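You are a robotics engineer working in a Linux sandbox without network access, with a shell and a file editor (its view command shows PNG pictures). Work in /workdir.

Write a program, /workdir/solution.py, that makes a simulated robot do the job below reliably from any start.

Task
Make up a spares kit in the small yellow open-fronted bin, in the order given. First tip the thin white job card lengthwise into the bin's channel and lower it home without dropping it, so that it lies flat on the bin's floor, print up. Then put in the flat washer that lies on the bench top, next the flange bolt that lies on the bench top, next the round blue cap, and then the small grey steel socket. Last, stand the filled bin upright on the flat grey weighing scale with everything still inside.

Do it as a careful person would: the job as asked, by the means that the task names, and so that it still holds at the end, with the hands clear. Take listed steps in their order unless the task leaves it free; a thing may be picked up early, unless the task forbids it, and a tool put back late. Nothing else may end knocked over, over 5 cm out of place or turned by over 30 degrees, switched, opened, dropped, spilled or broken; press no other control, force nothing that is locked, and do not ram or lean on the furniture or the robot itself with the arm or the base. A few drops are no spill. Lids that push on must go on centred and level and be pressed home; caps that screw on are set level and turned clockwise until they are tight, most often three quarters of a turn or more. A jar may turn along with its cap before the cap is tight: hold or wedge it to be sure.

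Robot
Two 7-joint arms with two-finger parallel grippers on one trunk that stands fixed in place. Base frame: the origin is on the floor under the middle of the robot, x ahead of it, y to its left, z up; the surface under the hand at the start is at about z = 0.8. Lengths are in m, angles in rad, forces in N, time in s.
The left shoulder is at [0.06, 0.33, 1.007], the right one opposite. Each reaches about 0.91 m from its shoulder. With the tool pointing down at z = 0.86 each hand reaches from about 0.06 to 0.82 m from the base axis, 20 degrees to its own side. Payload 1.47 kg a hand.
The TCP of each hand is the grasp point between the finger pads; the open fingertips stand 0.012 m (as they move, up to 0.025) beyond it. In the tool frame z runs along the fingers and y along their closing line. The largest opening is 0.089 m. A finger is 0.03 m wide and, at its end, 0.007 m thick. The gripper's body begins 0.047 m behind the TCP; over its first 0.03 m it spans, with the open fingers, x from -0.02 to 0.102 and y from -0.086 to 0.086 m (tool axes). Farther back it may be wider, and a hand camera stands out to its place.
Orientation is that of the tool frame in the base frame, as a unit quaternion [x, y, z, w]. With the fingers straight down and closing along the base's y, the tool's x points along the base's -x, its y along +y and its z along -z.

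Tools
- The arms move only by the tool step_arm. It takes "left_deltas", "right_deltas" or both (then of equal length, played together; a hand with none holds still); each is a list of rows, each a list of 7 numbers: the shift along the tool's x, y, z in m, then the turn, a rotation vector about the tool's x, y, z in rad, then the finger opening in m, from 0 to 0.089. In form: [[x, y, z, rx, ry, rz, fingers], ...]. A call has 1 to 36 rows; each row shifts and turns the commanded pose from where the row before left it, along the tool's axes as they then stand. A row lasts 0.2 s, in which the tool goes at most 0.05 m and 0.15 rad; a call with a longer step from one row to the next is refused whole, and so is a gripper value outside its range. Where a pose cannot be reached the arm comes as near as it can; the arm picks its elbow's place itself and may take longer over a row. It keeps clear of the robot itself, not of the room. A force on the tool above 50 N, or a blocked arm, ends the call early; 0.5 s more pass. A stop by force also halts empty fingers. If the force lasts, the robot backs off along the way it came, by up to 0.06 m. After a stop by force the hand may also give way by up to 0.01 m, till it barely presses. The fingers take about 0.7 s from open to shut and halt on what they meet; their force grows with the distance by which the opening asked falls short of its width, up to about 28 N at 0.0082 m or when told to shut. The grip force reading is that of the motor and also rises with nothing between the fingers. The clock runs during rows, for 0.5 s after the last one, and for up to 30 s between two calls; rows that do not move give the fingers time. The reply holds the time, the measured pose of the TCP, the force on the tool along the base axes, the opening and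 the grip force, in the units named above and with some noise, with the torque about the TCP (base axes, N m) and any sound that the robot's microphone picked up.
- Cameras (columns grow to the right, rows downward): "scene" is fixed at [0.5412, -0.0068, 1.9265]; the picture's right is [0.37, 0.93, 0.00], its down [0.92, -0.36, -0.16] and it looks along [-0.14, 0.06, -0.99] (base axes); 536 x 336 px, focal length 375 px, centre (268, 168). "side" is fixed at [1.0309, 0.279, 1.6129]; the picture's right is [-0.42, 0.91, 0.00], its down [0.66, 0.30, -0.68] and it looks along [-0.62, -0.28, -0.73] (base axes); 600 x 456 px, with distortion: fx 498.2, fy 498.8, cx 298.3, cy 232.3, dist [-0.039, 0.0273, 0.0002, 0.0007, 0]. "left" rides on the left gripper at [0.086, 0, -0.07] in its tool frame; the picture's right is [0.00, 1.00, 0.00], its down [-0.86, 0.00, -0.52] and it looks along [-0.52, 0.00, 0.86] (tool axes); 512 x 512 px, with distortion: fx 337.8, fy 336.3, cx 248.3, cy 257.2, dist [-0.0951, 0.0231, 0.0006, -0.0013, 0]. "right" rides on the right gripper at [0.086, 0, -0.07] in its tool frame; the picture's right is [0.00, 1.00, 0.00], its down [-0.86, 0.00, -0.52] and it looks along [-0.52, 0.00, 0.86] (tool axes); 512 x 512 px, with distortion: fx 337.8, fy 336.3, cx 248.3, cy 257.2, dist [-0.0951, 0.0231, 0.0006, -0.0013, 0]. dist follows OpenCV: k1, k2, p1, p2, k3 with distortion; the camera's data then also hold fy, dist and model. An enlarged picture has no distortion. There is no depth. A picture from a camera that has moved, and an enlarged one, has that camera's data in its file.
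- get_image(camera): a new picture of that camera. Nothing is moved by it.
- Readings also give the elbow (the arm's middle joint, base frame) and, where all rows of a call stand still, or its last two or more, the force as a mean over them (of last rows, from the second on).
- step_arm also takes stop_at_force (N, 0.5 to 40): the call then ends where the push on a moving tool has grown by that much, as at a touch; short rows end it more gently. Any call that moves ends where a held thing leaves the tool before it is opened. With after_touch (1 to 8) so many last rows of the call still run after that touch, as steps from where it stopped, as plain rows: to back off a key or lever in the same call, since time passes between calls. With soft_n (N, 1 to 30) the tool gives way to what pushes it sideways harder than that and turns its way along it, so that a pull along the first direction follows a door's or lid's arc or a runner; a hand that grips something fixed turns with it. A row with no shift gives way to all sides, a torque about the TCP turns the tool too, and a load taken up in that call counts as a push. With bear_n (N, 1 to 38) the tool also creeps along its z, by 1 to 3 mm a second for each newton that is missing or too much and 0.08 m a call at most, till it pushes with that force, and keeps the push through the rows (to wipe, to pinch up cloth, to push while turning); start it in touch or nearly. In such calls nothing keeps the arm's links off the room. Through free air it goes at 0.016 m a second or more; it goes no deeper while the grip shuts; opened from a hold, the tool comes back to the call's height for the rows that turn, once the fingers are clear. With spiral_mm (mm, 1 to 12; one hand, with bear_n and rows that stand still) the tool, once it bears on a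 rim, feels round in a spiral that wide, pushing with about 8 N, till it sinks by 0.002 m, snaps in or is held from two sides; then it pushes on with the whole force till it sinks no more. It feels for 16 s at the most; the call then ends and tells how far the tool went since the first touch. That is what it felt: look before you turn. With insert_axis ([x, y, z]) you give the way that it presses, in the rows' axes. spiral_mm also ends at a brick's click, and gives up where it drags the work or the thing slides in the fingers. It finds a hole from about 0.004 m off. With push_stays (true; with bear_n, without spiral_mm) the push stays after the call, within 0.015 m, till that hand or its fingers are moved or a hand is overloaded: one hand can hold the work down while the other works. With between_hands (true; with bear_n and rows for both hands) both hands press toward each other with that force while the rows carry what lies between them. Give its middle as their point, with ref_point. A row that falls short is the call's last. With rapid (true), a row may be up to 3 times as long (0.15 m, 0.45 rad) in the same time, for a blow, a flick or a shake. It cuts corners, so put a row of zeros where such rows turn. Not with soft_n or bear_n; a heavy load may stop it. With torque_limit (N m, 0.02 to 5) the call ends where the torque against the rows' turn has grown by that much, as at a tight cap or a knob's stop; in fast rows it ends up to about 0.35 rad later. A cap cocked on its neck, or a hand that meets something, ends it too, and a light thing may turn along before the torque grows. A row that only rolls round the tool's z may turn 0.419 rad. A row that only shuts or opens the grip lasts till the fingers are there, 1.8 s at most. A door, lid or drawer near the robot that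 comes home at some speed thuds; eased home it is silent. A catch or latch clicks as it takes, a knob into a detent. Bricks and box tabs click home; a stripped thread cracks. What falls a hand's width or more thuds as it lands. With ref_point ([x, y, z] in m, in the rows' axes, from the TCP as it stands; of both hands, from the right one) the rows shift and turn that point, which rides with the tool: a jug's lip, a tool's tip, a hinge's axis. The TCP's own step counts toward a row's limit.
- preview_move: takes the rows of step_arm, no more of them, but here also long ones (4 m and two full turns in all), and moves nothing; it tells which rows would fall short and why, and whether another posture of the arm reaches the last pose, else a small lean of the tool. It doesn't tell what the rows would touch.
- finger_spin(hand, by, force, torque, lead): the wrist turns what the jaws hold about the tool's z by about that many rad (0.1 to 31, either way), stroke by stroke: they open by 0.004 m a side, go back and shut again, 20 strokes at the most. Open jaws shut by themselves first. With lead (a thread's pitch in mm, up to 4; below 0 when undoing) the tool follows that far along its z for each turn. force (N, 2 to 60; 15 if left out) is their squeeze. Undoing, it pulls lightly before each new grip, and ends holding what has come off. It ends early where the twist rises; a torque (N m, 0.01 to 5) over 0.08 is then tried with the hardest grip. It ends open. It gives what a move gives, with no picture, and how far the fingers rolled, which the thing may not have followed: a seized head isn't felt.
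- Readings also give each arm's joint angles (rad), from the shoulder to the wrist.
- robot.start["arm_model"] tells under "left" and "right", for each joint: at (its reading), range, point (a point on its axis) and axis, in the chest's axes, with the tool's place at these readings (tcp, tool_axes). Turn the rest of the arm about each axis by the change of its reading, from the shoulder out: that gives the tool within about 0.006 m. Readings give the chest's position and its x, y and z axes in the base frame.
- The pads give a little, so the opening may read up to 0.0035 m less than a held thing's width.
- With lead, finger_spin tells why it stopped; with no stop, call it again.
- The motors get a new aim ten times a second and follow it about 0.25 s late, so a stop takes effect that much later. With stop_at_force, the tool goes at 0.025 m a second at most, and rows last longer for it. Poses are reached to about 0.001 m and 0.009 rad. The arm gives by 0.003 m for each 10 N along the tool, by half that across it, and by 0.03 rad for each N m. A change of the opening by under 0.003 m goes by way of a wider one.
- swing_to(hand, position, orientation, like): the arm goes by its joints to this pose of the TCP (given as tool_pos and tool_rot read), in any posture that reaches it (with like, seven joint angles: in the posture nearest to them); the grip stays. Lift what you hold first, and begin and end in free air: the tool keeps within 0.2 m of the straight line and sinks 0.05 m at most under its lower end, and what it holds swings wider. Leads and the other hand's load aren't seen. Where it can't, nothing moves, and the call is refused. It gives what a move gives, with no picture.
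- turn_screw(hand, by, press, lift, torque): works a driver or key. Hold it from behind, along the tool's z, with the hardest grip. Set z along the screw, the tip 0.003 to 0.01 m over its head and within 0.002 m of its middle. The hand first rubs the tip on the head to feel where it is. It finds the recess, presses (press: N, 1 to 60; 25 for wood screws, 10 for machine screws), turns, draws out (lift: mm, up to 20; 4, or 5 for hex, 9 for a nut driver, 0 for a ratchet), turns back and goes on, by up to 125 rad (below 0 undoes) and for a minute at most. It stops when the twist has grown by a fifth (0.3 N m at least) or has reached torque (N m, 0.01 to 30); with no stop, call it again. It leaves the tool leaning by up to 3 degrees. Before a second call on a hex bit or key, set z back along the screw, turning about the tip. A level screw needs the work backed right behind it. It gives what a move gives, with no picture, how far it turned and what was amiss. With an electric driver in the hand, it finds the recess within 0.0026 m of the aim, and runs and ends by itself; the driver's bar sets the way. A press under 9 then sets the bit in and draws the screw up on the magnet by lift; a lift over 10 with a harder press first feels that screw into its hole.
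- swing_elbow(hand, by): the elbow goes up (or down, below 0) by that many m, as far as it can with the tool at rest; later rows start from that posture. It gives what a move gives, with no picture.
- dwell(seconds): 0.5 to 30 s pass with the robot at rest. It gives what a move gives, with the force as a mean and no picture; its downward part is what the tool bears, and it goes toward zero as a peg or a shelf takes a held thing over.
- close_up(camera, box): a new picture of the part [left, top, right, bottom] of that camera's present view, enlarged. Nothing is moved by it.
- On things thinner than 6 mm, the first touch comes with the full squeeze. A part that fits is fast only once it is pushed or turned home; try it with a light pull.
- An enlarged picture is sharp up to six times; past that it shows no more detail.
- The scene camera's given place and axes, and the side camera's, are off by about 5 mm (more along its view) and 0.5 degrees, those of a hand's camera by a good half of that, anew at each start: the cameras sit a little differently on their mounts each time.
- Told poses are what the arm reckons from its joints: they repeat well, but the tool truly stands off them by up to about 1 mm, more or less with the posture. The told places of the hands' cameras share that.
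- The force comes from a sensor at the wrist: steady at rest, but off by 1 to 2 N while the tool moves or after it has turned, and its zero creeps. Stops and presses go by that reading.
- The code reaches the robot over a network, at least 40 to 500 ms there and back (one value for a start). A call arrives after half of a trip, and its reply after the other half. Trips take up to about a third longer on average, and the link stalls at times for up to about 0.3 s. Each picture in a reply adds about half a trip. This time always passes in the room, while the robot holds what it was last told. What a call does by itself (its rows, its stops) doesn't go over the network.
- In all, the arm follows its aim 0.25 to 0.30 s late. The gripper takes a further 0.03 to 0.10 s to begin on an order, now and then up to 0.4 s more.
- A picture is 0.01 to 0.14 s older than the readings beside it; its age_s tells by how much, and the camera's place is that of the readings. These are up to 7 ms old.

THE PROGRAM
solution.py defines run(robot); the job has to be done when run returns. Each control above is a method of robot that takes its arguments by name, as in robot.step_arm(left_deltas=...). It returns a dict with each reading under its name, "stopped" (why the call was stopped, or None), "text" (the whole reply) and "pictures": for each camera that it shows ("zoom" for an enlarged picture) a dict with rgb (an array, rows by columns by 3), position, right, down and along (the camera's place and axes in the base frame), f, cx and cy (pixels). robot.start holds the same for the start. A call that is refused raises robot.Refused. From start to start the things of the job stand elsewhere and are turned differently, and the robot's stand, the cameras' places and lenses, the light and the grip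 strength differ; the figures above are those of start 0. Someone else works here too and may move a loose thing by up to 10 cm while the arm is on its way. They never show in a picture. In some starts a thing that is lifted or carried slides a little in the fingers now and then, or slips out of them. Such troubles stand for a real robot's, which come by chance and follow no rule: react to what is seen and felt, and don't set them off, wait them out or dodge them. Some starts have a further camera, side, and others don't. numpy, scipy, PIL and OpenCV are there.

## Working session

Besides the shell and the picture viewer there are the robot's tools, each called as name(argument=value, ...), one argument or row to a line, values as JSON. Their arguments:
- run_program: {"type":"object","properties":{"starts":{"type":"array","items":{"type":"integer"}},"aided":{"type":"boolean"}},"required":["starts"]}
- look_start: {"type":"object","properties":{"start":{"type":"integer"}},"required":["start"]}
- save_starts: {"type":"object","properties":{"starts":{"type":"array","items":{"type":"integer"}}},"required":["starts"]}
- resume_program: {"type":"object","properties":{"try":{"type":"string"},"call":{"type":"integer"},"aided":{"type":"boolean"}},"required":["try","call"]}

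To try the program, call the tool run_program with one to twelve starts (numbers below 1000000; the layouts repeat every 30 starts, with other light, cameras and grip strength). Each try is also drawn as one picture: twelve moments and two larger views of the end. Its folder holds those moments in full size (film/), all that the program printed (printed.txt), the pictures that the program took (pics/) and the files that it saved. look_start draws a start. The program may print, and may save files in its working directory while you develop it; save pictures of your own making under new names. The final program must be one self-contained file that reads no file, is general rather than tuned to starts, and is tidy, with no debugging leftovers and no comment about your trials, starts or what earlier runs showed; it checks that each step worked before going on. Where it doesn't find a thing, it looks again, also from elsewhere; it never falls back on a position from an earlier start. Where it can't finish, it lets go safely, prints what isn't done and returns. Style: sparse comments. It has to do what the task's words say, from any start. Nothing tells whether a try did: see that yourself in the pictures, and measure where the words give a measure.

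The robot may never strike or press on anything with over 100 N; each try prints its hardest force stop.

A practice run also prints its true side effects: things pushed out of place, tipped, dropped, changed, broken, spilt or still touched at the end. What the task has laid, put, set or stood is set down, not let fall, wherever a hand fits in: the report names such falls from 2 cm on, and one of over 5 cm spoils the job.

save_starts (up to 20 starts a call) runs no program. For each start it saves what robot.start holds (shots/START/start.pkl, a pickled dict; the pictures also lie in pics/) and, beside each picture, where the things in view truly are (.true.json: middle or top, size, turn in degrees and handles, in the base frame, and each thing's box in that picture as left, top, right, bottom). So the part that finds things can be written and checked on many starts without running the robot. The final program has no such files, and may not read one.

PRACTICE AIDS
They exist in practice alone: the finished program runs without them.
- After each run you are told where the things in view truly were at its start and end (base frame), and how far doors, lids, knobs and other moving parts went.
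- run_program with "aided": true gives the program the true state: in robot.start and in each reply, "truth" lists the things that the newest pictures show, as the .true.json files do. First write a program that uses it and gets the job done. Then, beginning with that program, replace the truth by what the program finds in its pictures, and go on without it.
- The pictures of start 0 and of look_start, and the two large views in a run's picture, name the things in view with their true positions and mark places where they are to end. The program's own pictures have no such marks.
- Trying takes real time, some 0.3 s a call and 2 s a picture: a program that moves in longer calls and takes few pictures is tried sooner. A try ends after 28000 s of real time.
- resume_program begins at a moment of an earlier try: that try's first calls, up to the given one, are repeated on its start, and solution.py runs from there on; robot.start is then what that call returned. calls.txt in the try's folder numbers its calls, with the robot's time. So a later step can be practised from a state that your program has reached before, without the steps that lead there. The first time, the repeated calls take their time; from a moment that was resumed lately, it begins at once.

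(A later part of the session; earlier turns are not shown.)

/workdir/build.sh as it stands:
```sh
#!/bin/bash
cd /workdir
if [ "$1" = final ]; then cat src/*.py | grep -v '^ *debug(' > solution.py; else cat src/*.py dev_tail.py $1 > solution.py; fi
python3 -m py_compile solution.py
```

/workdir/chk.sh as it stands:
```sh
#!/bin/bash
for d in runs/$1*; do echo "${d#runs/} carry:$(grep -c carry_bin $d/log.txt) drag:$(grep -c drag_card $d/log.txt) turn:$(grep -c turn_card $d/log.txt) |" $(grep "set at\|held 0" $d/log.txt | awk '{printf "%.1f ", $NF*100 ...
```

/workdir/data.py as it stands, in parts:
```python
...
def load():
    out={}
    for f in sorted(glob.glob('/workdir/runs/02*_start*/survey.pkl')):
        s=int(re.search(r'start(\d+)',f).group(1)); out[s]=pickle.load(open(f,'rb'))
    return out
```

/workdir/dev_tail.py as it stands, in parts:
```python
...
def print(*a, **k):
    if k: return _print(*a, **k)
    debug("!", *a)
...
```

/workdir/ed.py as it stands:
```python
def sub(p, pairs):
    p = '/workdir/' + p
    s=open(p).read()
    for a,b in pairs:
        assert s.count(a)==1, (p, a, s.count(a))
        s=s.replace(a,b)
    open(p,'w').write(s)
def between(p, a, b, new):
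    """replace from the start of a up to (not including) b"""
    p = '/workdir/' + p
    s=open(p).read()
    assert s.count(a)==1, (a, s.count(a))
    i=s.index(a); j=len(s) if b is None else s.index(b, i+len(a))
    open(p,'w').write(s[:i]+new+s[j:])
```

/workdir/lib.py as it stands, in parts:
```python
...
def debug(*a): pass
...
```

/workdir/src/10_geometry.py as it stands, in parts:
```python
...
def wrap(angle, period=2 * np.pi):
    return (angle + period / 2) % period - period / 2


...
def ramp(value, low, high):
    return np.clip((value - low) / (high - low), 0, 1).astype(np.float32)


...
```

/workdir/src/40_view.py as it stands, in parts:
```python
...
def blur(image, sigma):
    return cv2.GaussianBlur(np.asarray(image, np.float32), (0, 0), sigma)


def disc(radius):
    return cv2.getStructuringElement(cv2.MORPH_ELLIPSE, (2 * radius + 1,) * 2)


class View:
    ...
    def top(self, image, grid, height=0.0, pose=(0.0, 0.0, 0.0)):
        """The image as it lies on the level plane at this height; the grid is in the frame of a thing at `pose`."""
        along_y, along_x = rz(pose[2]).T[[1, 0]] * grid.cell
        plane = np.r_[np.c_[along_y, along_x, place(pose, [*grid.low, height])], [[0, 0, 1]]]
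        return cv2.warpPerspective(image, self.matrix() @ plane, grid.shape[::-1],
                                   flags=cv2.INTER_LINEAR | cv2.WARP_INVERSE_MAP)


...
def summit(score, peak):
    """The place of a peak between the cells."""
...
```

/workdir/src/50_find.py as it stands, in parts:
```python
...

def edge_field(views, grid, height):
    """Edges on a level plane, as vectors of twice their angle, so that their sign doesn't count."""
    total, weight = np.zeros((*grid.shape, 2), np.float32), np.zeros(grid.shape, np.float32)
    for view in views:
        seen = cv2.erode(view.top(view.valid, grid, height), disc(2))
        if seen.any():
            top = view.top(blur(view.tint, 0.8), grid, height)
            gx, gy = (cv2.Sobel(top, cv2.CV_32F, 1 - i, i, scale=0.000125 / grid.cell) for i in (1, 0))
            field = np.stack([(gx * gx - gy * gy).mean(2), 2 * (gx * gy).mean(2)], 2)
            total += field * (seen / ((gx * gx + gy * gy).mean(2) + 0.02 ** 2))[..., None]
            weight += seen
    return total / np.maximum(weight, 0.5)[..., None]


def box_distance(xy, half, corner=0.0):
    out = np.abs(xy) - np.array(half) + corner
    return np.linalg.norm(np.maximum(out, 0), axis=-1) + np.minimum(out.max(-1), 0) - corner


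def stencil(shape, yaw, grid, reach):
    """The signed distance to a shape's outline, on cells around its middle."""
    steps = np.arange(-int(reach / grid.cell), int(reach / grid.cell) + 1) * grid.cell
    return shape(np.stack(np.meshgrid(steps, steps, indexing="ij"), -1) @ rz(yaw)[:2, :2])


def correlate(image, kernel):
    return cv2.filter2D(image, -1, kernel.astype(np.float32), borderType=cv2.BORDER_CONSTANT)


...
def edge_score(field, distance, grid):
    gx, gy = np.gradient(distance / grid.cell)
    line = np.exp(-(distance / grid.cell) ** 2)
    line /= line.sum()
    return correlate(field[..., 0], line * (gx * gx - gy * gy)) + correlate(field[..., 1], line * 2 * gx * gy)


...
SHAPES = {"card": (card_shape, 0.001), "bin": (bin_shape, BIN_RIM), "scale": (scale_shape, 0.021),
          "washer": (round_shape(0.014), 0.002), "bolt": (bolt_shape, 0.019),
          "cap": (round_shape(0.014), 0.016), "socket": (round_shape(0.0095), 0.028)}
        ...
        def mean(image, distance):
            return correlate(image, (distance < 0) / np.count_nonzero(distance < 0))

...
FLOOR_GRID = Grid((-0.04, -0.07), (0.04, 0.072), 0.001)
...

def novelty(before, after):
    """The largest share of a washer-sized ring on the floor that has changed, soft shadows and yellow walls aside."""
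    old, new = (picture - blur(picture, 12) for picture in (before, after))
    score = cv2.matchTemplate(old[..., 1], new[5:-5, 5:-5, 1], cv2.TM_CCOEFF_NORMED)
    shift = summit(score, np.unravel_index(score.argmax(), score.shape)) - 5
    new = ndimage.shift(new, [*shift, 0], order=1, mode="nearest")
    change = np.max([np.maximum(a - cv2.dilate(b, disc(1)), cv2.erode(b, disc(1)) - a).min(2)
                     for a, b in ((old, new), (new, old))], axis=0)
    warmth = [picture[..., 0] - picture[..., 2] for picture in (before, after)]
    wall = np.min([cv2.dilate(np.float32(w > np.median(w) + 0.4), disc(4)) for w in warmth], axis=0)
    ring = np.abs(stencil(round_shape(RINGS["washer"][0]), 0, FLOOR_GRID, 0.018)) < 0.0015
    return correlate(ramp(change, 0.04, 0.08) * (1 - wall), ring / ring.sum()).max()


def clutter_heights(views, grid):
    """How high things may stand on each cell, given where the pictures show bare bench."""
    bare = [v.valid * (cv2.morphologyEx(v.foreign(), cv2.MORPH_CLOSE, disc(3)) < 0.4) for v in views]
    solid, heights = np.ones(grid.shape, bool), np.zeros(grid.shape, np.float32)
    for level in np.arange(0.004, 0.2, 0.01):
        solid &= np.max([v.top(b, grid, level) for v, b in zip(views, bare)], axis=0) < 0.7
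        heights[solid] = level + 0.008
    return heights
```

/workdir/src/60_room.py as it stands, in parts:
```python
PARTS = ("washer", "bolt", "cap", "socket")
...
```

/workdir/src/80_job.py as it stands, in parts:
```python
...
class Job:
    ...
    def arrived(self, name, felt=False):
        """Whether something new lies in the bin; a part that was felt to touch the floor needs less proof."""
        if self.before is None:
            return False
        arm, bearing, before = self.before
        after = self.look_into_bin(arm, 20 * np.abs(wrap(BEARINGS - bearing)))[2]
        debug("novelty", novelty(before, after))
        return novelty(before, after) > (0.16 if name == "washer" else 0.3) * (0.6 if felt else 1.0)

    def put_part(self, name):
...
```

```bash
cd /workdir && cat > e2.py <<'EOF'
from ed import *
between('src/50_find.py', "def edge_field(", "def box_distance", '''def edges(image, grid, faint=0.02):
    """Edges as vectors of twice their angle, so that their sign doesn't count."""
    gx, gy = (cv2.Sobel(image, cv2.CV_32F, 1 - i, i, scale=0.000125 / grid.cell) for i in (1, 0))
    field = np.stack([(gx * gx - gy * gy).mean(2), 2 * (gx * gy).mean(2)], 2)
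    return field / ((gx * gx + gy * gy).mean(2) + faint ** 2)[..., None]


def edge_field(views, grid, height):
    """The mean of all views' edges on a level plane."""
    total, weight = np.zeros((*grid.shape, 2), np.float32), np.zeros(grid.shape, np.float32)
    for view in views:
        seen = cv2.erode(view.top(view.valid, grid, height), disc(2))
        if seen.any():
            total += edges(view.top(blur(view.tint, 0.8), grid, height), grid) * seen[..., None]
            weight += seen
    return total / np.maximum(weight, 0.5)[..., None]


''')
between('src/50_find.py', "def novelty(", "def clutter_heights", '''def novelty(before, after, name):
    """Over 1 if the floor has changed as this part would change it, soft shadows and the yellow walls aside."""
    old, new = (picture - blur(picture, 12) for picture in (before, after))
    score = cv2.matchTemplate(old[..., 1], new[5:-5, 5:-5, 1], cv2.TM_CCOEFF_NORMED)
    shift = summit(score, np.unravel_index(score.argmax(), score.shape)) - 5
    new = ndimage.shift(new, [*shift, 0], order=1, mode="nearest")
    change = np.max([np.maximum(a - cv2.dilate(b, disc(1)), cv2.erode(b, disc(1)) - a).min(2)
                     for a, b in ((old, new), (new, old))], axis=0)
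    warmth = [picture[..., 0] - picture[..., 2] for picture in (before, after)]
    wall = np.min([cv2.dilate(np.float32(w > np.median(w) + 0.4), disc(4)) for w in warmth], axis=0)
    rim = stencil(SHAPES["washer"][0], 0, FLOOR_GRID, 0.018)
    band = np.abs(rim + 0.0005) < 0.0015
    changed = correlate(ramp(change, 0.04, 0.08) * (1 - wall), band / band.sum())
    if name == "washer":
        return (changed + edge_score(edges(new - old, FLOOR_GRID, 0.012), rim, FLOOR_GRID)).max() / 0.5
    return changed.max() / 0.32


''')
sub('src/80_job.py', [('''        debug("novelty", novelty(before, after))
        return novelty(before, after) > (0.16 if name == "washer" else 0.3) * (0.6 if felt else 1.0)
''', '''        debug("novelty", novelty(before, after, name))
        return novelty(before, after, name) > (0.7 if felt else 1.0)
''')])
EOF
python3 e2.py; awk 'length>120' src/*.py; cat > t11.py <<'EOF'
from lib import *
import pickle
np.set_printoptions(precision=2, suppress=True, linewidth=200)
D=pickle.load(open('binlooks.pkl','rb'))
neg, pos = {i:[] for i in range(5)}, {i:[] for i in range(1,5)}
for run,B in D.items():
    for a, b in itertools.combinations(B, 2):
        if abs(wrap(a[2]-b[2])) < 0.1 and a[1] == b[1] and len(a[3])<4 and np.abs(a[5]-b[5])[:2].max()<0.01:
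            n=novelty(a[4], b[4], PARTS[len(a[3])])
            if len(b[3]) == len(a[3]):
                neg[len(a[3])].append(n)
                if n>0.8: print('neg',run,a[0],b[0],n)
            elif len(b[3]) == 1+len(a[3]): pos[len(b[3])].append(n)
for i in range(4): print('  ',PARTS[i],len(neg[i]),'neg', np.sort(neg[i])[::-1][:4], len(pos[i+1]), 'pos', np.sort(pos[i+1])[:6])
EOF
python3 t11.py
```

```text
neg 037_start111 277 337 0.9036183
neg 037_start111 283 337 0.8979655
neg 037_start111 294 337 0.8942205
   washer 38 neg [0.69 0.65 0.62 0.6 ] 51 pos [1.14 1.15 1.18 1.28 1.39 1.41]
   bolt 21 neg [0.25 0.2  0.18 0.17] 87 pos [2.04 2.07 2.14 2.15 2.28 2.29]
   cap 38 neg [0.9  0.9  0.89 0.53] 137 pos [1.4  1.42 1.43 1.48 1.5  1.51]
   socket 73 neg [0.57 0.52 0.51 0.49] 36 pos [1.38 1.43 1.46 1.47 1.47 1.48]
```

```bash
cd /workdir && ./build.sh && rm -rf src_040 && cp -r src src_040
```

```text
(no output)
```

run_program(
  starts=[121,122,123,124,125,126,127,128,129,130,131,132],
  aided=true,
)

```text
start 121: the program ran to its end; ended at 650 s after 317 calls; force stops 0; side effects: none; picture: runs/040_start121/film.png
truly, at the start (base frame, m): job card middle [0.363, 0.317, 0.8], turned -70.0 degrees; small bolt bin top [0.441, 0.151, 0.804], turned -123.0 degrees; washer middle [0.601, 0.079, 0.801], turned -64.0 degrees; flange bolt middle [0.346, 0.027, 0.808], turned -80.0 degrees; new breather cap middle [0.489, 0.408, 0.808], turned -70.0 degrees; socket middle [0.64, 0.201, 0.814], turned -14.0 degrees; small bolt bin middle [0.439, 0.152, 0.837], turned -123.0 degrees; bench scale middle [0.465, -0.149, 0.809], turned 27.0 degrees; rubber stamp middle [0.63, -0.153, 0.839], turned -90.0 degrees; bench scale tare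 button middle [0.553, -0.2, 0.819], slid to -0.0 (shut 0.0, open 0.002); sponge middle [0.7, 0.05, 0.816]; ink pad middle [0.77, -0.178, 0.808], turned -90.0 degrees
truly, at the end (base frame, m): job card middle [0.471, -0.16, 0.822], turned -75.0 degrees; small bolt bin top [0.466, -0.151, 0.822], turned -165.0 degrees; washer middle [0.478, -0.11, 0.823], turned 118.0 degrees; flange bolt middle [0.46, -0.168, 0.83], turned 105.0 degrees; new breather cap middle [0.439, -0.123, 0.83], turned -26.0 degrees; socket middle [0.485, -0.143, 0.836], turned 65.0 degrees; small bolt bin middle [0.466, -0.149, 0.855], turned -165.0 degrees; bench scale middle [0.465, -0.149, 0.809], turned 27.0 degrees
truly, parts that move: bench scale tare button slides from 0 (shut) to 2 (open) mm: -0 at the start, -0 to -0 on the way, -0 at the end; nutrunner trigger slides from 0 (shut) to 4 (open) mm: -0 at the start, -0 to -0 on the way, -0 at the end; left bench drawer slides from 0 (shut) to 380 (open) mm: 0 at the start, 0 to 0 on the way, 0 at the end

start 122: the program ran to its end; ended at 477 s after 255 calls; force stops 0; side effects: none; picture: runs/040_start122/film.png
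truly, at the start (base frame, m): job card middle [0.429, 0.51, 0.8], turned -14.0 degrees; small bolt bin top [0.532, 0.143, 0.804], turned -75.0 degrees; washer middle [0.445, 0.011, 0.801], turned 33.0 degrees; flange bolt middle [0.375, 0.115, 0.808], turned -64.0 degrees; new breather cap middle [0.331, 0.34, 0.808], turned -67.0 degrees; socket middle [0.561, 0.262, 0.814], turned -68.0 degrees; small bolt bin middle [0.53, 0.142, 0.837], turned -75.0 degrees; bench scale middle [0.423, -0.209, 0.809], turned 50.0 degrees; bench scale tare button middle [0.524, -0.222, 0.819], slid to -0.0 (shut 0.0, open 0.002); rubber stamp middle [0.63, -0.196, 0.839], turned -90.0 degrees; sponge middle [0.7, 0.0, 0.816]
truly, at the end (base frame, m): job card middle [0.432, -0.218, 0.822], turned -53.0 degrees; small bolt bin top [0.425, -0.21, 0.822], turned -143.0 degrees; washer middle [0.42, -0.17, 0.823], turned 157.0 degrees; flange bolt middle [0.424, -0.231, 0.83], turned 127.0 degrees; new breather cap middle [0.389, -0.195, 0.83], turned -118.0 degrees; socket middle [0.439, -0.195, 0.836], turned -124.0 degrees; small bolt bin middle [0.424, -0.208, 0.855], turned -143.0 degrees; bench scale middle [0.423, -0.209, 0.809], turned 50.0 degrees
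truly, parts that move: bench scale tare button slides from 0 (shut) to 2 (open) mm: -0 at the start, -0 to -0 on the way, -0 at the end; nutrunner trigger slides from 0 (shut) to 4 (open) mm: -0 at the start, -0 to -0 on the way, -0 at the end; left bench drawer slides from 0 (shut) to 380 (open) mm: 0 at the start, 0 to 0 on the way, 0 at the end

start 123: the program ran to its end; ended at 550 s after 303 calls; force stops 0; side effects: none; picture: runs/040_start123/film.png
truly, at the start (base frame, m): job card middle [0.548, 0.384, 0.8], turned -110.0 degrees; small bolt bin top [0.62, 0.05, 0.804], turned 180.0 degrees; washer middle [0.527, 0.032, 0.801], turned 1.0 degrees; flange bolt middle [0.452, 0.11, 0.808], turned 127.0 degrees; new breather cap middle [0.52, 0.283, 0.808], turned 166.0 degrees; socket middle [0.529, 0.105, 0.814], turned 128.0 degrees; small bolt bin middle [0.62, 0.052, 0.837], turned 180.0 degrees; bench scale middle [0.464, -0.215, 0.809], turned 117.0 degrees; bench scale tare button middle [0.515, -0.127, 0.819], slid to -0.0 (shut 0.0, open 0.002)
truly, at the end (base frame, m): job card middle [0.452, -0.217, 0.822], turned 15.0 degrees; small bolt bin top [0.462, -0.216, 0.822], turned 105.0 degrees; washer middle [0.505, -0.226, 0.823], turned -75.0 degrees; flange bolt middle [0.447, -0.207, 0.83], turned 15.0 degrees; new breather cap middle [0.493, -0.187, 0.83], turned -27.0 degrees; socket middle [0.473, -0.235, 0.836], turned -15.0 degrees; small bolt bin middle [0.464, -0.215, 0.855], turned 105.0 degrees; bench scale middle [0.464, -0.215, 0.809], turned 117.0 degrees
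truly, parts that move: bench scale tare button slides from 0 (shut) to 2 (open) mm: -0 at the start, -0 to -0 on the way, -0 at the end; nutrunner trigger slides from 0 (shut) to 4 (open) mm: -0 at the start, -0 to -0 on the way, -0 at the end; left bench drawer slides from 0 (shut) to 380 (open) mm: 0 at the start, 0 to 0 on the way, 0 at the end

start 124: the program ran to its end; ended at 622 s after 303 calls; force stops 0; side effects: none; picture: runs/040_start124/film.png
truly, at the start (base frame, m): job card middle [0.473, 0.349, 0.8], turned -150.0 degrees; small bolt bin top [0.476, 0.025, 0.804], turned -4.0 degrees; washer middle [0.508, 0.235, 0.801], turned 40.0 degrees; flange bolt middle [0.391, 0.14, 0.808], turned 91.0 degrees; new breather cap middle [0.47, 0.18, 0.808], turned 163.0 degrees; socket middle [0.663, 0.45, 0.814], turned -128.0 degrees; small bolt bin middle [0.476, 0.023, 0.837], turned -4.0 degrees; bench scale middle [0.432, -0.209, 0.809], turned 165.0 degrees; bench scale tare button middle [0.402, -0.112, 0.819], slid to -0.0 (shut 0.0, open 0.002); rubber stamp middle [0.631, -0.25, 0.839], turned -90.0 degrees
truly, at the end (base frame, m): job card middle [0.44, -0.199, 0.822], turned -119.0 degrees; small bolt bin top [0.433, -0.207, 0.822], turned -29.0 degrees; washer middle [0.4, -0.231, 0.823], turned -29.0 degrees; flange bolt middle [0.45, -0.202, 0.83], turned -119.0 degrees; new breather cap middle [0.431, -0.249, 0.83], turned -122.0 degrees; socket middle [0.41, -0.202, 0.836], turned -89.0 degrees; small bolt bin middle [0.432, -0.209, 0.855], turned -29.0 degrees; bench scale middle [0.432, -0.209, 0.809], turned 165.0 degrees
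truly, parts that move: bench scale tare button slides from 0 (shut) to 2 (open) mm: -0 at the start, -0 to -0 on the way, -0 at the end; nutrunner trigger slides from 0 (shut) to 4 (open) mm: -0 at the start, -0 to -0 on the way, -0 at the end; left bench drawer slides from 0 (shut) to 380 (open) mm: 0 at the start, 0 to 0 on the way, 0 at the end

start 125: the program ran to its end; ended at 604 s after 325 calls; force stops 0; side effects: none; picture: runs/040_start125/film.png
truly, at the start (base frame, m): job card middle [0.596, 0.353, 0.8], turned -126.0 degrees; small bolt bin top [0.642, 0.118, 0.804], turned 8.0 degrees; washer middle [0.531, -0.023, 0.801], turned 38.0 degrees; flange bolt middle [0.481, -0.115, 0.808], turned -61.0 degrees; new breather cap middle [0.553, 0.237, 0.808], turned 167.0 degrees; socket middle [0.509, 0.32, 0.814], turned -29.0 degrees; small bolt bin middle [0.642, 0.116, 0.837], turned 8.0 degrees; bench scale middle [0.512, -0.283, 0.809], turned 121.0 degrees; bench scale tare button middle [0.558, -0.192, 0.819], slid to -0.0 (shut 0.0, open 0.002); left bench drawer middle [0.544, 0.25, 0.675], slid to 0.0 (shut 0.0, open 0.38)
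truly, at the end (base frame, m): job card middle [0.502, -0.284, 0.822], turned 17.0 degrees; small bolt bin top [0.511, -0.281, 0.822], turned 107.0 degrees; washer middle [0.548, -0.294, 0.823], turned -135.0 degrees; flange bolt middle [0.493, -0.273, 0.83], turned 17.0 degrees; new breather cap middle [0.539, -0.253, 0.83], turned -149.0 degrees; socket middle [0.521, -0.301, 0.836], turned -74.0 degrees; small bolt bin middle [0.513, -0.281, 0.855], turned 107.0 degrees; bench scale middle [0.512, -0.283, 0.809], turned 121.0 degrees
truly, parts that move: bench scale tare button slides from 0 (shut) to 2 (open) mm: -0 at the start, -0 to -0 on the way, -0 at the end; left bench drawer slides from 0 (shut) to 380 (open) mm: 0 at the start, 0 to 0 on the way, 0 at the end; nutrunner trigger slides from 0 (shut) to 4 (open) mm: -0 at the start, -0 to -0 on the way, -0 at the end

start 126: the program ran to its end; ended at 658 s after 325 calls; force stops 0; side effects: none; picture: runs/040_start126/film.png
truly, at the start (base frame, m): job card middle [0.637, 0.413, 0.8], turned -2.0 degrees; small bolt bin top [0.653, 0.13, 0.804], turned 70.0 degrees; washer middle [0.466, 0.07, 0.801], turned -103.0 degrees; flange bolt middle [0.43, 0.254, 0.808], turned -8.0 degrees; new breather cap middle [0.681, 0.232, 0.808], turned 69.0 degrees; socket middle [0.729, 0.535, 0.814], turned -158.0 degrees; small bolt bin middle [0.655, 0.129, 0.837], turned 70.0 degrees; bench scale middle [0.498, -0.268, 0.809], turned -15.0 degrees; rubber stamp middle [0.68, -0.146, 0.839], turned -90.0 degrees; bench scale tare button middle [0.529, -0.365, 0.819], slid to -0.0 (shut 0.0, open 0.002)
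truly, at the end (base frame, m): job card middle [0.493, -0.28, 0.822], turned -117.0 degrees; small bolt bin top [0.498, -0.271, 0.822], turned 153.0 degrees; washer middle [0.533, -0.248, 0.823], turned 33.0 degrees; flange bolt middle [0.481, -0.278, 0.83], turned 63.0 degrees; new breather cap middle [0.496, -0.23, 0.83], turned 117.0 degrees; socket middle [0.516, -0.276, 0.836], turned -88.0 degrees; small bolt bin middle [0.499, -0.269, 0.855], turned 153.0 degrees; bench scale middle [0.498, -0.268, 0.809], turned -15.0 degrees
truly, parts that move: bench scale tare button slides from 0 (shut) to 2 (open) mm: -0 at the start, -0 to -0 on the way, -0 at the end; nutrunner trigger slides from 0 (shut) to 4 (open) mm: -0 at the start, -0 to -0 on the way, -0 at the end; left bench drawer slides from 0 (shut) to 380 (open) mm: 0 at the start, 0 to 0 on the way, 0 at the end
[147] ! Trying again: the fingers missed the washer.

start 127: the program ran to its end; ended at 542 s after 293 calls; force stops 0; side effects: none; picture: runs/040_start127/film.png
truly, at the start (base frame, m): job card middle [0.495, 0.413, 0.8], turned 79.0 degrees; small bolt bin top [0.551, 0.123, 0.804], turned -163.0 degrees; washer middle [0.418, 0.241, 0.801], turned -77.0 degrees; flange bolt middle [0.426, 0.154, 0.808], turned -160.0 degrees; new breather cap middle [0.664, 0.177, 0.808], turned -138.0 degrees; socket middle [0.68, 0.28, 0.814], turned -106.0 degrees; small bolt bin middle [0.55, 0.125, 0.837], turned -163.0 degrees; bench scale middle [0.419, -0.088, 0.809], turned 97.0 degrees; bench scale tare button middle [0.498, -0.023, 0.819], slid to -0.0 (shut 0.0, open 0.002)
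truly, at the end (base frame, m): job card middle [0.43, -0.089, 0.822], turned -7.0 degrees; small bolt bin top [0.42, -0.089, 0.822], turned -97.0 degrees; washer middle [0.384, -0.065, 0.823], turned -96.0 degrees; flange bolt middle [0.432, -0.104, 0.83], turned 173.0 degrees; new breather cap middle [0.382, -0.103, 0.83], turned -85.0 degrees; socket middle [0.417, -0.072, 0.836], turned -157.0 degrees; small bolt bin middle [0.418, -0.089, 0.855], turned -97.0 degrees; bench scale middle [0.419, -0.088, 0.809], turned 97.0 degrees
truly, parts that move: bench scale tare button slides from 0 (shut) to 2 (open) mm: -0 at the start, -0 to -0 on the way, -0 at the end; left bench drawer slides from 0 (shut) to 380 (open) mm: 0 at the start, 0 to 0 on the way, 0 at the end

start 128: the program ran to its end; ended at 417 s after 228 calls; force stops 0; side effects: none; picture: runs/040_start128/film.png
truly, at the start (base frame, m): job card middle [0.395, 0.119, 0.8], turned 0.0 degrees; small bolt bin top [0.593, 0.038, 0.804], turned -163.0 degrees; washer middle [0.431, 0.01, 0.801], turned -152.0 degrees; flange bolt middle [0.418, -0.135, 0.808], turned 142.0 degrees; new breather cap middle [0.507, 0.212, 0.808], turned 26.0 degrees; socket middle [0.704, 0.145, 0.814], turned 148.0 degrees; small bolt bin middle [0.592, 0.04, 0.837], turned -163.0 degrees; bench scale middle [0.515, -0.3, 0.809], turned -74.0 degrees; bench scale tare button middle [0.448, -0.377, 0.819], slid to -0.0 (shut 0.0, open 0.002)
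truly, at the end (base frame, m): job card middle [0.528, -0.298, 0.822], turned 3.0 degrees; small bolt bin top [0.518, -0.3, 0.822], turned -87.0 degrees; washer middle [0.481, -0.28, 0.823], turned -28.0 degrees; flange bolt middle [0.533, -0.312, 0.83], turned -177.0 degrees; new breather cap middle [0.482, -0.321, 0.83], turned 178.0 degrees; socket middle [0.512, -0.278, 0.836], turned -88.0 degrees; small bolt bin middle [0.516, -0.3, 0.855], turned -87.0 degrees; bench scale middle [0.515, -0.3, 0.809], turned -74.0 degrees; bench scale tare button middle [0.448, -0.377, 0.819], slid to -0.0 (shut 0.0, open 0.002)
truly, parts that move: bench scale tare button slides from 0 (shut) to 2 (open) mm: -0 at the start, -0 to -0 on the way, -0 at the end; nutrunner trigger slides from 0 (shut) to 4 (open) mm: -0 at the start, -0 to -0 on the way, -0 at the end; left bench drawer slides from 0 (shut) to 380 (open) mm: 0 at the start, 0 to 0 on the way, 0 at the end

start 129: the program ran to its end; ended at 517 s after 296 calls; force stops 0; side effects: none; picture: runs/040_start129/film.png
truly, at the start (base frame, m): job card middle [0.464, 0.342, 0.8], turned -162.0 degrees; small bolt bin top [0.508, 0.065, 0.804], turned 112.0 degrees; washer middle [0.371, 0.186, 0.801], turned -96.0 degrees; flange bolt middle [0.484, -0.129, 0.808], turned -74.0 degrees; new breather cap middle [0.604, 0.184, 0.808], turned 22.0 degrees; socket middle [0.585, 0.281, 0.814], turned 66.0 degrees; small bolt bin middle [0.51, 0.066, 0.837], turned 112.0 degrees; bench scale middle [0.418, -0.348, 0.809], turned -158.0 degrees; bench scale tare button middle [0.335, -0.289, 0.819], slid to -0.0 (shut 0.0, open 0.002)
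truly, at the end (base frame, m): job card middle [0.419, -0.36, 0.822], turned 99.0 degrees; small bolt bin top [0.418, -0.349, 0.822], turned -171.0 degrees; washer middle [0.432, -0.31, 0.823], turned 68.0 degrees; flange bolt middle [0.409, -0.366, 0.83], turned 99.0 degrees; new breather cap middle [0.392, -0.319, 0.83], turned 151.0 degrees; socket middle [0.439, -0.342, 0.836], turned -171.0 degrees; small bolt bin middle [0.418, -0.347, 0.855], turned -171.0 degrees; bench scale middle [0.418, -0.348, 0.809], turned -158.0 degrees
truly, parts that move: bench scale tare button slides from 0 (shut) to 2 (open) mm: -0 at the start, -0 to -0 on the way, -0 at the end; nutrunner trigger slides from 0 (shut) to 4 (open) mm: -0 at the start, -0 to -0 on the way, -0 at the end; left bench drawer slides from 0 (shut) to 380 (open) mm: 0 at the start, 0 to 0 on the way, 0 at the end

start 130: the program ran to its end; ended at 691 s after 315 calls; force stops 0; side effects: none; picture: runs/040_start130/film.png
truly, at the start (base frame, m): job card middle [0.375, 0.568, 0.8], turned -64.0 degrees; small bolt bin top [0.599, 0.24, 0.804], turned 173.0 degrees; washer middle [0.319, 0.315, 0.801], turned 74.0 degrees; flange bolt middle [0.296, 0.154, 0.808], turned 72.0 degrees; new breather cap middle [0.407, 0.312, 0.808], turned -60.0 degrees; socket middle [0.626, 0.374, 0.814], turned 34.0 degrees; small bolt bin middle [0.599, 0.242, 0.837], turned 173.0 degrees; bench scale middle [0.397, -0.058, 0.809], turned 88.0 degrees; bench scale tare button middle [0.485, -0.007, 0.819], slid to -0.0 (shut 0.0, open 0.002)
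truly, at the end (base frame, m): job card middle [0.41, -0.06, 0.822], turned -15.0 degrees; small bolt bin top [0.399, -0.057, 0.822], turned -105.0 degrees; washer middle [0.367, -0.029, 0.823], turned 76.0 degrees; flange bolt middle [0.41, -0.074, 0.83], turned 165.0 degrees; new breather cap middle [0.359, -0.068, 0.83], turned -76.0 degrees; socket middle [0.399, -0.037, 0.836], turned 31.0 degrees; small bolt bin middle [0.398, -0.057, 0.855], turned -105.0 degrees; bench scale middle [0.397, -0.058, 0.809], turned 88.0 degrees
truly, parts that move: bench scale tare button slides from 0 (shut) to 2 (open) mm: -0 at the start, -0 to -0 on the way, -0 at the end; nutrunner trigger slides from 0 (shut) to 4 (open) mm: -0 at the start, -0 to -0 on the way, -0 at the end; left bench drawer slides from 0 (shut) to 380 (open) mm: 0 at the start, 0 to 0 on the way, 0 at the end

start 131: the program ran to its end; ended at 536 s after 290 calls; force stops 0; side effects: none; picture: runs/040_start131/film.png
truly, at the start (base frame, m): job card middle [0.443, 0.349, 0.8], turned -162.0 degrees; small bolt bin top [0.607, 0.11, 0.804], turned -126.0 degrees; washer middle [0.265, 0.158, 0.801], turned 147.0 degrees; flange bolt middle [0.316, 0.212, 0.808], turned 82.0 degrees; new breather cap middle [0.372, 0.153, 0.808], turned -150.0 degrees; socket middle [0.484, 0.46, 0.814], turned 141.0 degrees; small bolt bin middle [0.605, 0.111, 0.837], turned -126.0 degrees; bench scale middle [0.451, -0.307, 0.809], turned -173.0 degrees; bench scale tare button middle [0.386, -0.228, 0.819], slid to -0.0 (shut 0.0, open 0.002); rubber stamp middle [0.58, -0.205, 0.839], turned -90.0 degrees; sponge middle [0.65, -0.05, 0.816]
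truly, at the end (base frame, m): job card middle [0.449, -0.319, 0.822], turned 86.0 degrees; small bolt bin top [0.452, -0.309, 0.822], turned 176.0 degrees; washer middle [0.477, -0.273, 0.823], turned 115.0 degrees; flange bolt middle [0.438, -0.32, 0.83], turned 85.0 degrees; new breather cap middle [0.435, -0.271, 0.83], turned 100.0 degrees; socket middle [0.473, -0.304, 0.836], turned -9.0 degrees; small bolt bin middle [0.452, -0.307, 0.855], turned 176.0 degrees; bench scale middle [0.451, -0.307, 0.809], turned -173.0 degrees; nutrunner trigger middle [0.644, -0.51, 1.003], slid to -0.0 (shut 0.0, open 0.004); main battery pack middle [0.67, -0.51, 1.112], turned -90.0 degrees
truly, parts that move: bench scale tare button slides from 0 (shut) to 2 (open) mm: -0 at the start, -0 to -0 on the way, -0 at the end; nutrunner trigger slides from 0 (shut) to 4 (open) mm: -0 at the start, -0 to -0 on the way, -0 at the end; left bench drawer slides from 0 (shut) to 380 (open) mm: 0 at the start, 0 to 0 on the way, 0 at the end

start 132: the program ran to its end; ended at 564 s after 307 calls; force stops 0; side effects: none; picture: runs/040_start132/film.png
truly, at the start (base frame, m): job card middle [0.519, 0.407, 0.8], turned 57.0 degrees; small bolt bin top [0.57, 0.0, 0.804], turned 180.0 degrees; washer middle [0.589, 0.154, 0.801], turned -83.0 degrees; flange bolt middle [0.326, 0.117, 0.808], turned -35.0 degrees; new breather cap middle [0.468, 0.075, 0.808], turned -179.0 degrees; socket middle [0.629, 0.235, 0.814], turned 106.0 degrees; small bolt bin middle [0.57, 0.002, 0.837], turned 180.0 degrees; bench scale middle [0.405, -0.351, 0.809], turned -85.0 degrees; bench scale tare button middle [0.324, -0.413, 0.819], slid to -0.0 (shut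 0.0, open 0.002); sponge middle [0.7, 0.0, 0.816]
truly, at the end (base frame, m): job card middle [0.418, -0.351, 0.822], turned -9.0 degrees; small bolt bin top [0.408, -0.351, 0.822], turned -99.0 degrees; washer middle [0.376, -0.324, 0.823], turned 20.0 degrees; flange bolt middle [0.42, -0.363, 0.83], turned 172.0 degrees; new breather cap middle [0.37, -0.362, 0.83], turned -22.0 degrees; socket middle [0.408, -0.328, 0.836], turned -109.0 degrees; small bolt bin middle [0.406, -0.35, 0.855], turned -99.0 degrees; bench scale middle [0.405, -0.351, 0.809], turned -85.0 degrees; bench scale tare button middle [0.324, -0.413, 0.819], slid to -0.0 (shut 0.0, open 0.002)
truly, parts that move: bench scale tare button slides from 0 (shut) to 2 (open) mm: -0 at the start, -0 to -0 on the way, -0 at the end; nutrunner trigger slides from 0 (shut) to 4 (open) mm: -0 at the start, -0 to -0 on the way, -0 at the end; left bench drawer slides from 0 (shut) to 380 (open) mm: 0 at the start, 0 to 0 on the way, 0 at the end
```

```bash
cd /workdir; ./chk.sh 040 4; awk '$1>=128 && $1<=148' runs/040_start126/log.txt | grep -v "#" | sed -E 's/(y[-0-9]+) \[[-0-9. ]+\]/\1/' | cut -c1-130; grep "#" runs/040_start126/log.txt | awk -F'[][]' '$2>=135 && $2<=155' | cut -c4-120
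```

```text
040_start121 carry:2 drag:4 turn:2 | 29.3 0.2 10.0 0.1 27.6 -0.3 18.7 1.3 | nov 2.54 2.76 1.99 1.54 | (16 0.34 s1.00) (76 0.00 s0.96)
040_start122 carry:1 drag:1 turn:1 | 26.0 0.6 10.1 0.2 26.9 0.6 19.1 0.4 | nov 1.59 2.46 1.38 1.70 | (16 0.35 s1.00) (76 0.02 s0.98)
040_start123 carry:2 drag:2 turn:2 | 26.0 0.2 10.1 0.8 27.3 0.9 17.2 0.3 | nov 1.35 2.38 1.62 1.55 | (18 0.34 s1.00) (76 0.01 s0.98)
040_start124 carry:2 drag:2 turn:1 | 25.9 0.5 9.9 0.2 27.5 -0.7 17.3 0.1 | nov 1.53 2.69 1.67 1.86 | (18 0.34 s1.00) (76 -0.00 s0.96)
040_start125 carry:2 drag:3 turn:2 | 26.0 0.6 10.0 1.2 27.2 -0.4 16.8 -0.2 | nov 3.35 2.03 2.49 2.44 | (18 0.34 s1.00) (77 0.02 s0.86)
040_start126 carry:2 drag:3 turn:0 | 17.6 25.9 0.5 10.1 0.1 27.7 -0.1 19.1 0.1 17.3 0.4 | nov 2.08 3.01 2.93 2.74 | (18 0.33 s0.98) (76 0.00 s1.00)
040_start127 carry:2 drag:1 turn:3 | 26.0 0.5 10.1 0.1 27.5 0.7 16.8 -1.0 | nov 1.29 2.69 1.67 1.72 | (18 0.33 s1.00) (76 -0.02 s0.96)
040_start128 carry:1 drag:0 turn:0 | 26.0 0.2 10.0 0.1 27.6 -0.2 17.2 1.7 | nov 1.45 2.76 2.11 1.43 | (18 0.33 s1.00) (76 -0.01 s0.96)
040_start129 carry:2 drag:2 turn:1 | 25.9 0.6 10.0 1.2 27.8 -0.1 17.0 1.5 | nov 2.02 2.70 2.18 2.07 | (19 0.33 s0.98) (76 -0.00 s0.96)
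040_start130 carry:2 drag:2 turn:2 | 26.0 -0.0 10.0 -0.1 27.2 -0.4 19.2 1.6 | nov 2.17 2.81 1.43 1.88 | (18 0.33 s1.00) (76 -0.00 s0.99)
# [51] spot card  NO [0.529 0.602 0.488] 0.0 err [174 122] -89d
040_start131 carry:2 drag:3 turn:1 | 25.9 0.1 10.1 1.2 27.3 0.7 17.8 -1.0 | nov 1.42 2.58 1.84 2.07 | (19 0.33 s1.00) (76 0.00 s0.91)
040_start132 carry:2 drag:2 turn:2 | 26.0 -0.1 10.0 -0.1 26.8 -0.1 18.8 0.4 | nov 1.67 2.91 2.41 1.99 | (18 0.34 s1.00) (76 0.00 s0.99)
128 283 step_arm l 1 [0.4323 0.0831 0.9246] y157 [-0.2 -0.4 -0.1] 0.0695 0.1   
130 285 step_arm l 2 [0.4322 0.0833 0.9601] y157 [-0.1 -0.2  0.1] 0.0695 0.0   
131 289 step_arm l 15 [0.6042 0.0906 0.9813] y-109 [-0.3  0.   0. ] 0.0695 0.0   
133 291 step_arm l 1 [0.6039 0.0906 0.9812] y-109 [-0.1 -0.1 -0.2] 0.0418 0.1   
134 299 step_arm l 35 [0.4651 0.0697 0.961 ] y-0 [-0.8  0.9 -0.1] 0.0418 0.0   
135 300 swing_to l 0 [0.4653 0.0692 0.9605] y-0 [-0.6  1.  -0.4] 0.0418 0.1   
136 301 step_arm l 1 [0.4666 0.0682 0.9259] y-0 [-0.4  0.7 -0.1] 0.0418 0.0   
138 306 step_arm l 20 [0.4664 0.068  0.8286] y0 [-0.1 -0.1 -0.1] 0.0418 0.1 {'stop_at_force': 5.0}  
139 308 step_arm l 10 [0.4653 0.0686 0.824 ] y-0 [0.1 0.1 0. ] 0.0418 0.1 {'stop_at_force': 2.0} stopped in row 6 (left hand): the
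140 310 step_arm l 5 [0.4655 0.0686 0.824 ] y-0 [0.1 0.  0.3] 0.0418 0.1 {'stop_at_force': 2.0} stopped in row 2 (left hand): the 
141 311 step_arm l 3 [0.4656 0.0683 0.8239] y-0 [-1.3  0.5  3.8] 0.0418 0.1 {'bear_n': 3}  
142 313 step_arm l 5 [0.4665 0.0685 0.8254] y-0 [-0.6 -1.1  4. ] 0.0292 2.6 {'bear_n': 3}  
143 315 step_arm l 5 [0.4658 0.0692 0.8275] y-0 [-0.4  0.   1. ] 0.0256 0.1 {'bear_n': 3} stopped in row 5 (left hand): the held t
144 317 step_arm l 5 [0.4666 0.0687 0.8277] y-0 [-0.6 -0.2  3.8] 0.0238 0.0 {'bear_n': 3}  
145 318 step_arm l 1 [0.4662 0.0688 0.8283] y-0 [0.  0.  0.1] 0.0238 0.1   
146 320 step_arm l 3 [0.4663 0.0687 0.8285] y-0 [0.  0.1 0.1] 0.0176 0.1   
147 321 step_arm l 1 [0.4663 0.0687 0.8285] y-0 [0.  0.1 0. ] 0.0418 0.1   
148 323 step_arm l 7 [0.4654 0.0697 0.9605] y-0 [0.1 0.1 0.3] 0.0418 0.0   
# [137] still washer   [0.467 0.069 0.   ] 0.85 err [ 1 -1]
# [146] washer held 0.0176
# [147] ! Trying again: the fingers missed the washer.
# [148] @ 148 put_part washer
# [151] spot washer   [0.466 0.068 0.   ] 0.85 err [ 0 -1]
# [154] spot bin   [0.594 0.064 2.801] 0.76 err [0 0] -1d
```

```bash
cd /workdir; ls; cat build.sh; wc -l src/*.py; diff -r src src_040 && echo same
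```

```text
__pycache__
base.py
binlooks.pkl
build.sh
calib.pkl
chk.sh
data.py
dev_survey.py
dev_tail.py
e1.py
e2.py
ed.py
g.py
inj.py
lib.py
m.py
montage.py
pics
runs
shots
show_truth.py
sl.py
solution.py
src
src_029
src_031
src_040
start0
t1.py
t10.py
t11.py
t12.py
t13.py
t14.py
t15.py
t16.py
t2.py
t3.py
t4.py
t5.py
t6.py
t7.py
t8.py
t9.py
v
x1.py
x2.py
x3.py
x4.py
x5.py
x6.py
#!/bin/bash
cd /workdir
if [ "$1" = final ]; then cat src/*.py | grep -v '^ *debug(' > solution.py; else cat src/*.py dev_tail.py $1 > solution.py; fi
python3 -m py_compile solution.py
  106 src/10_geometry.py
   85 src/20_kin.py
  182 src/30_arm.py
  154 src/40_view.py
  339 src/50_find.py
  136 src/60_room.py
  191 src/70_plan.py
  506 src/80_job.py
 1699 total
same
```

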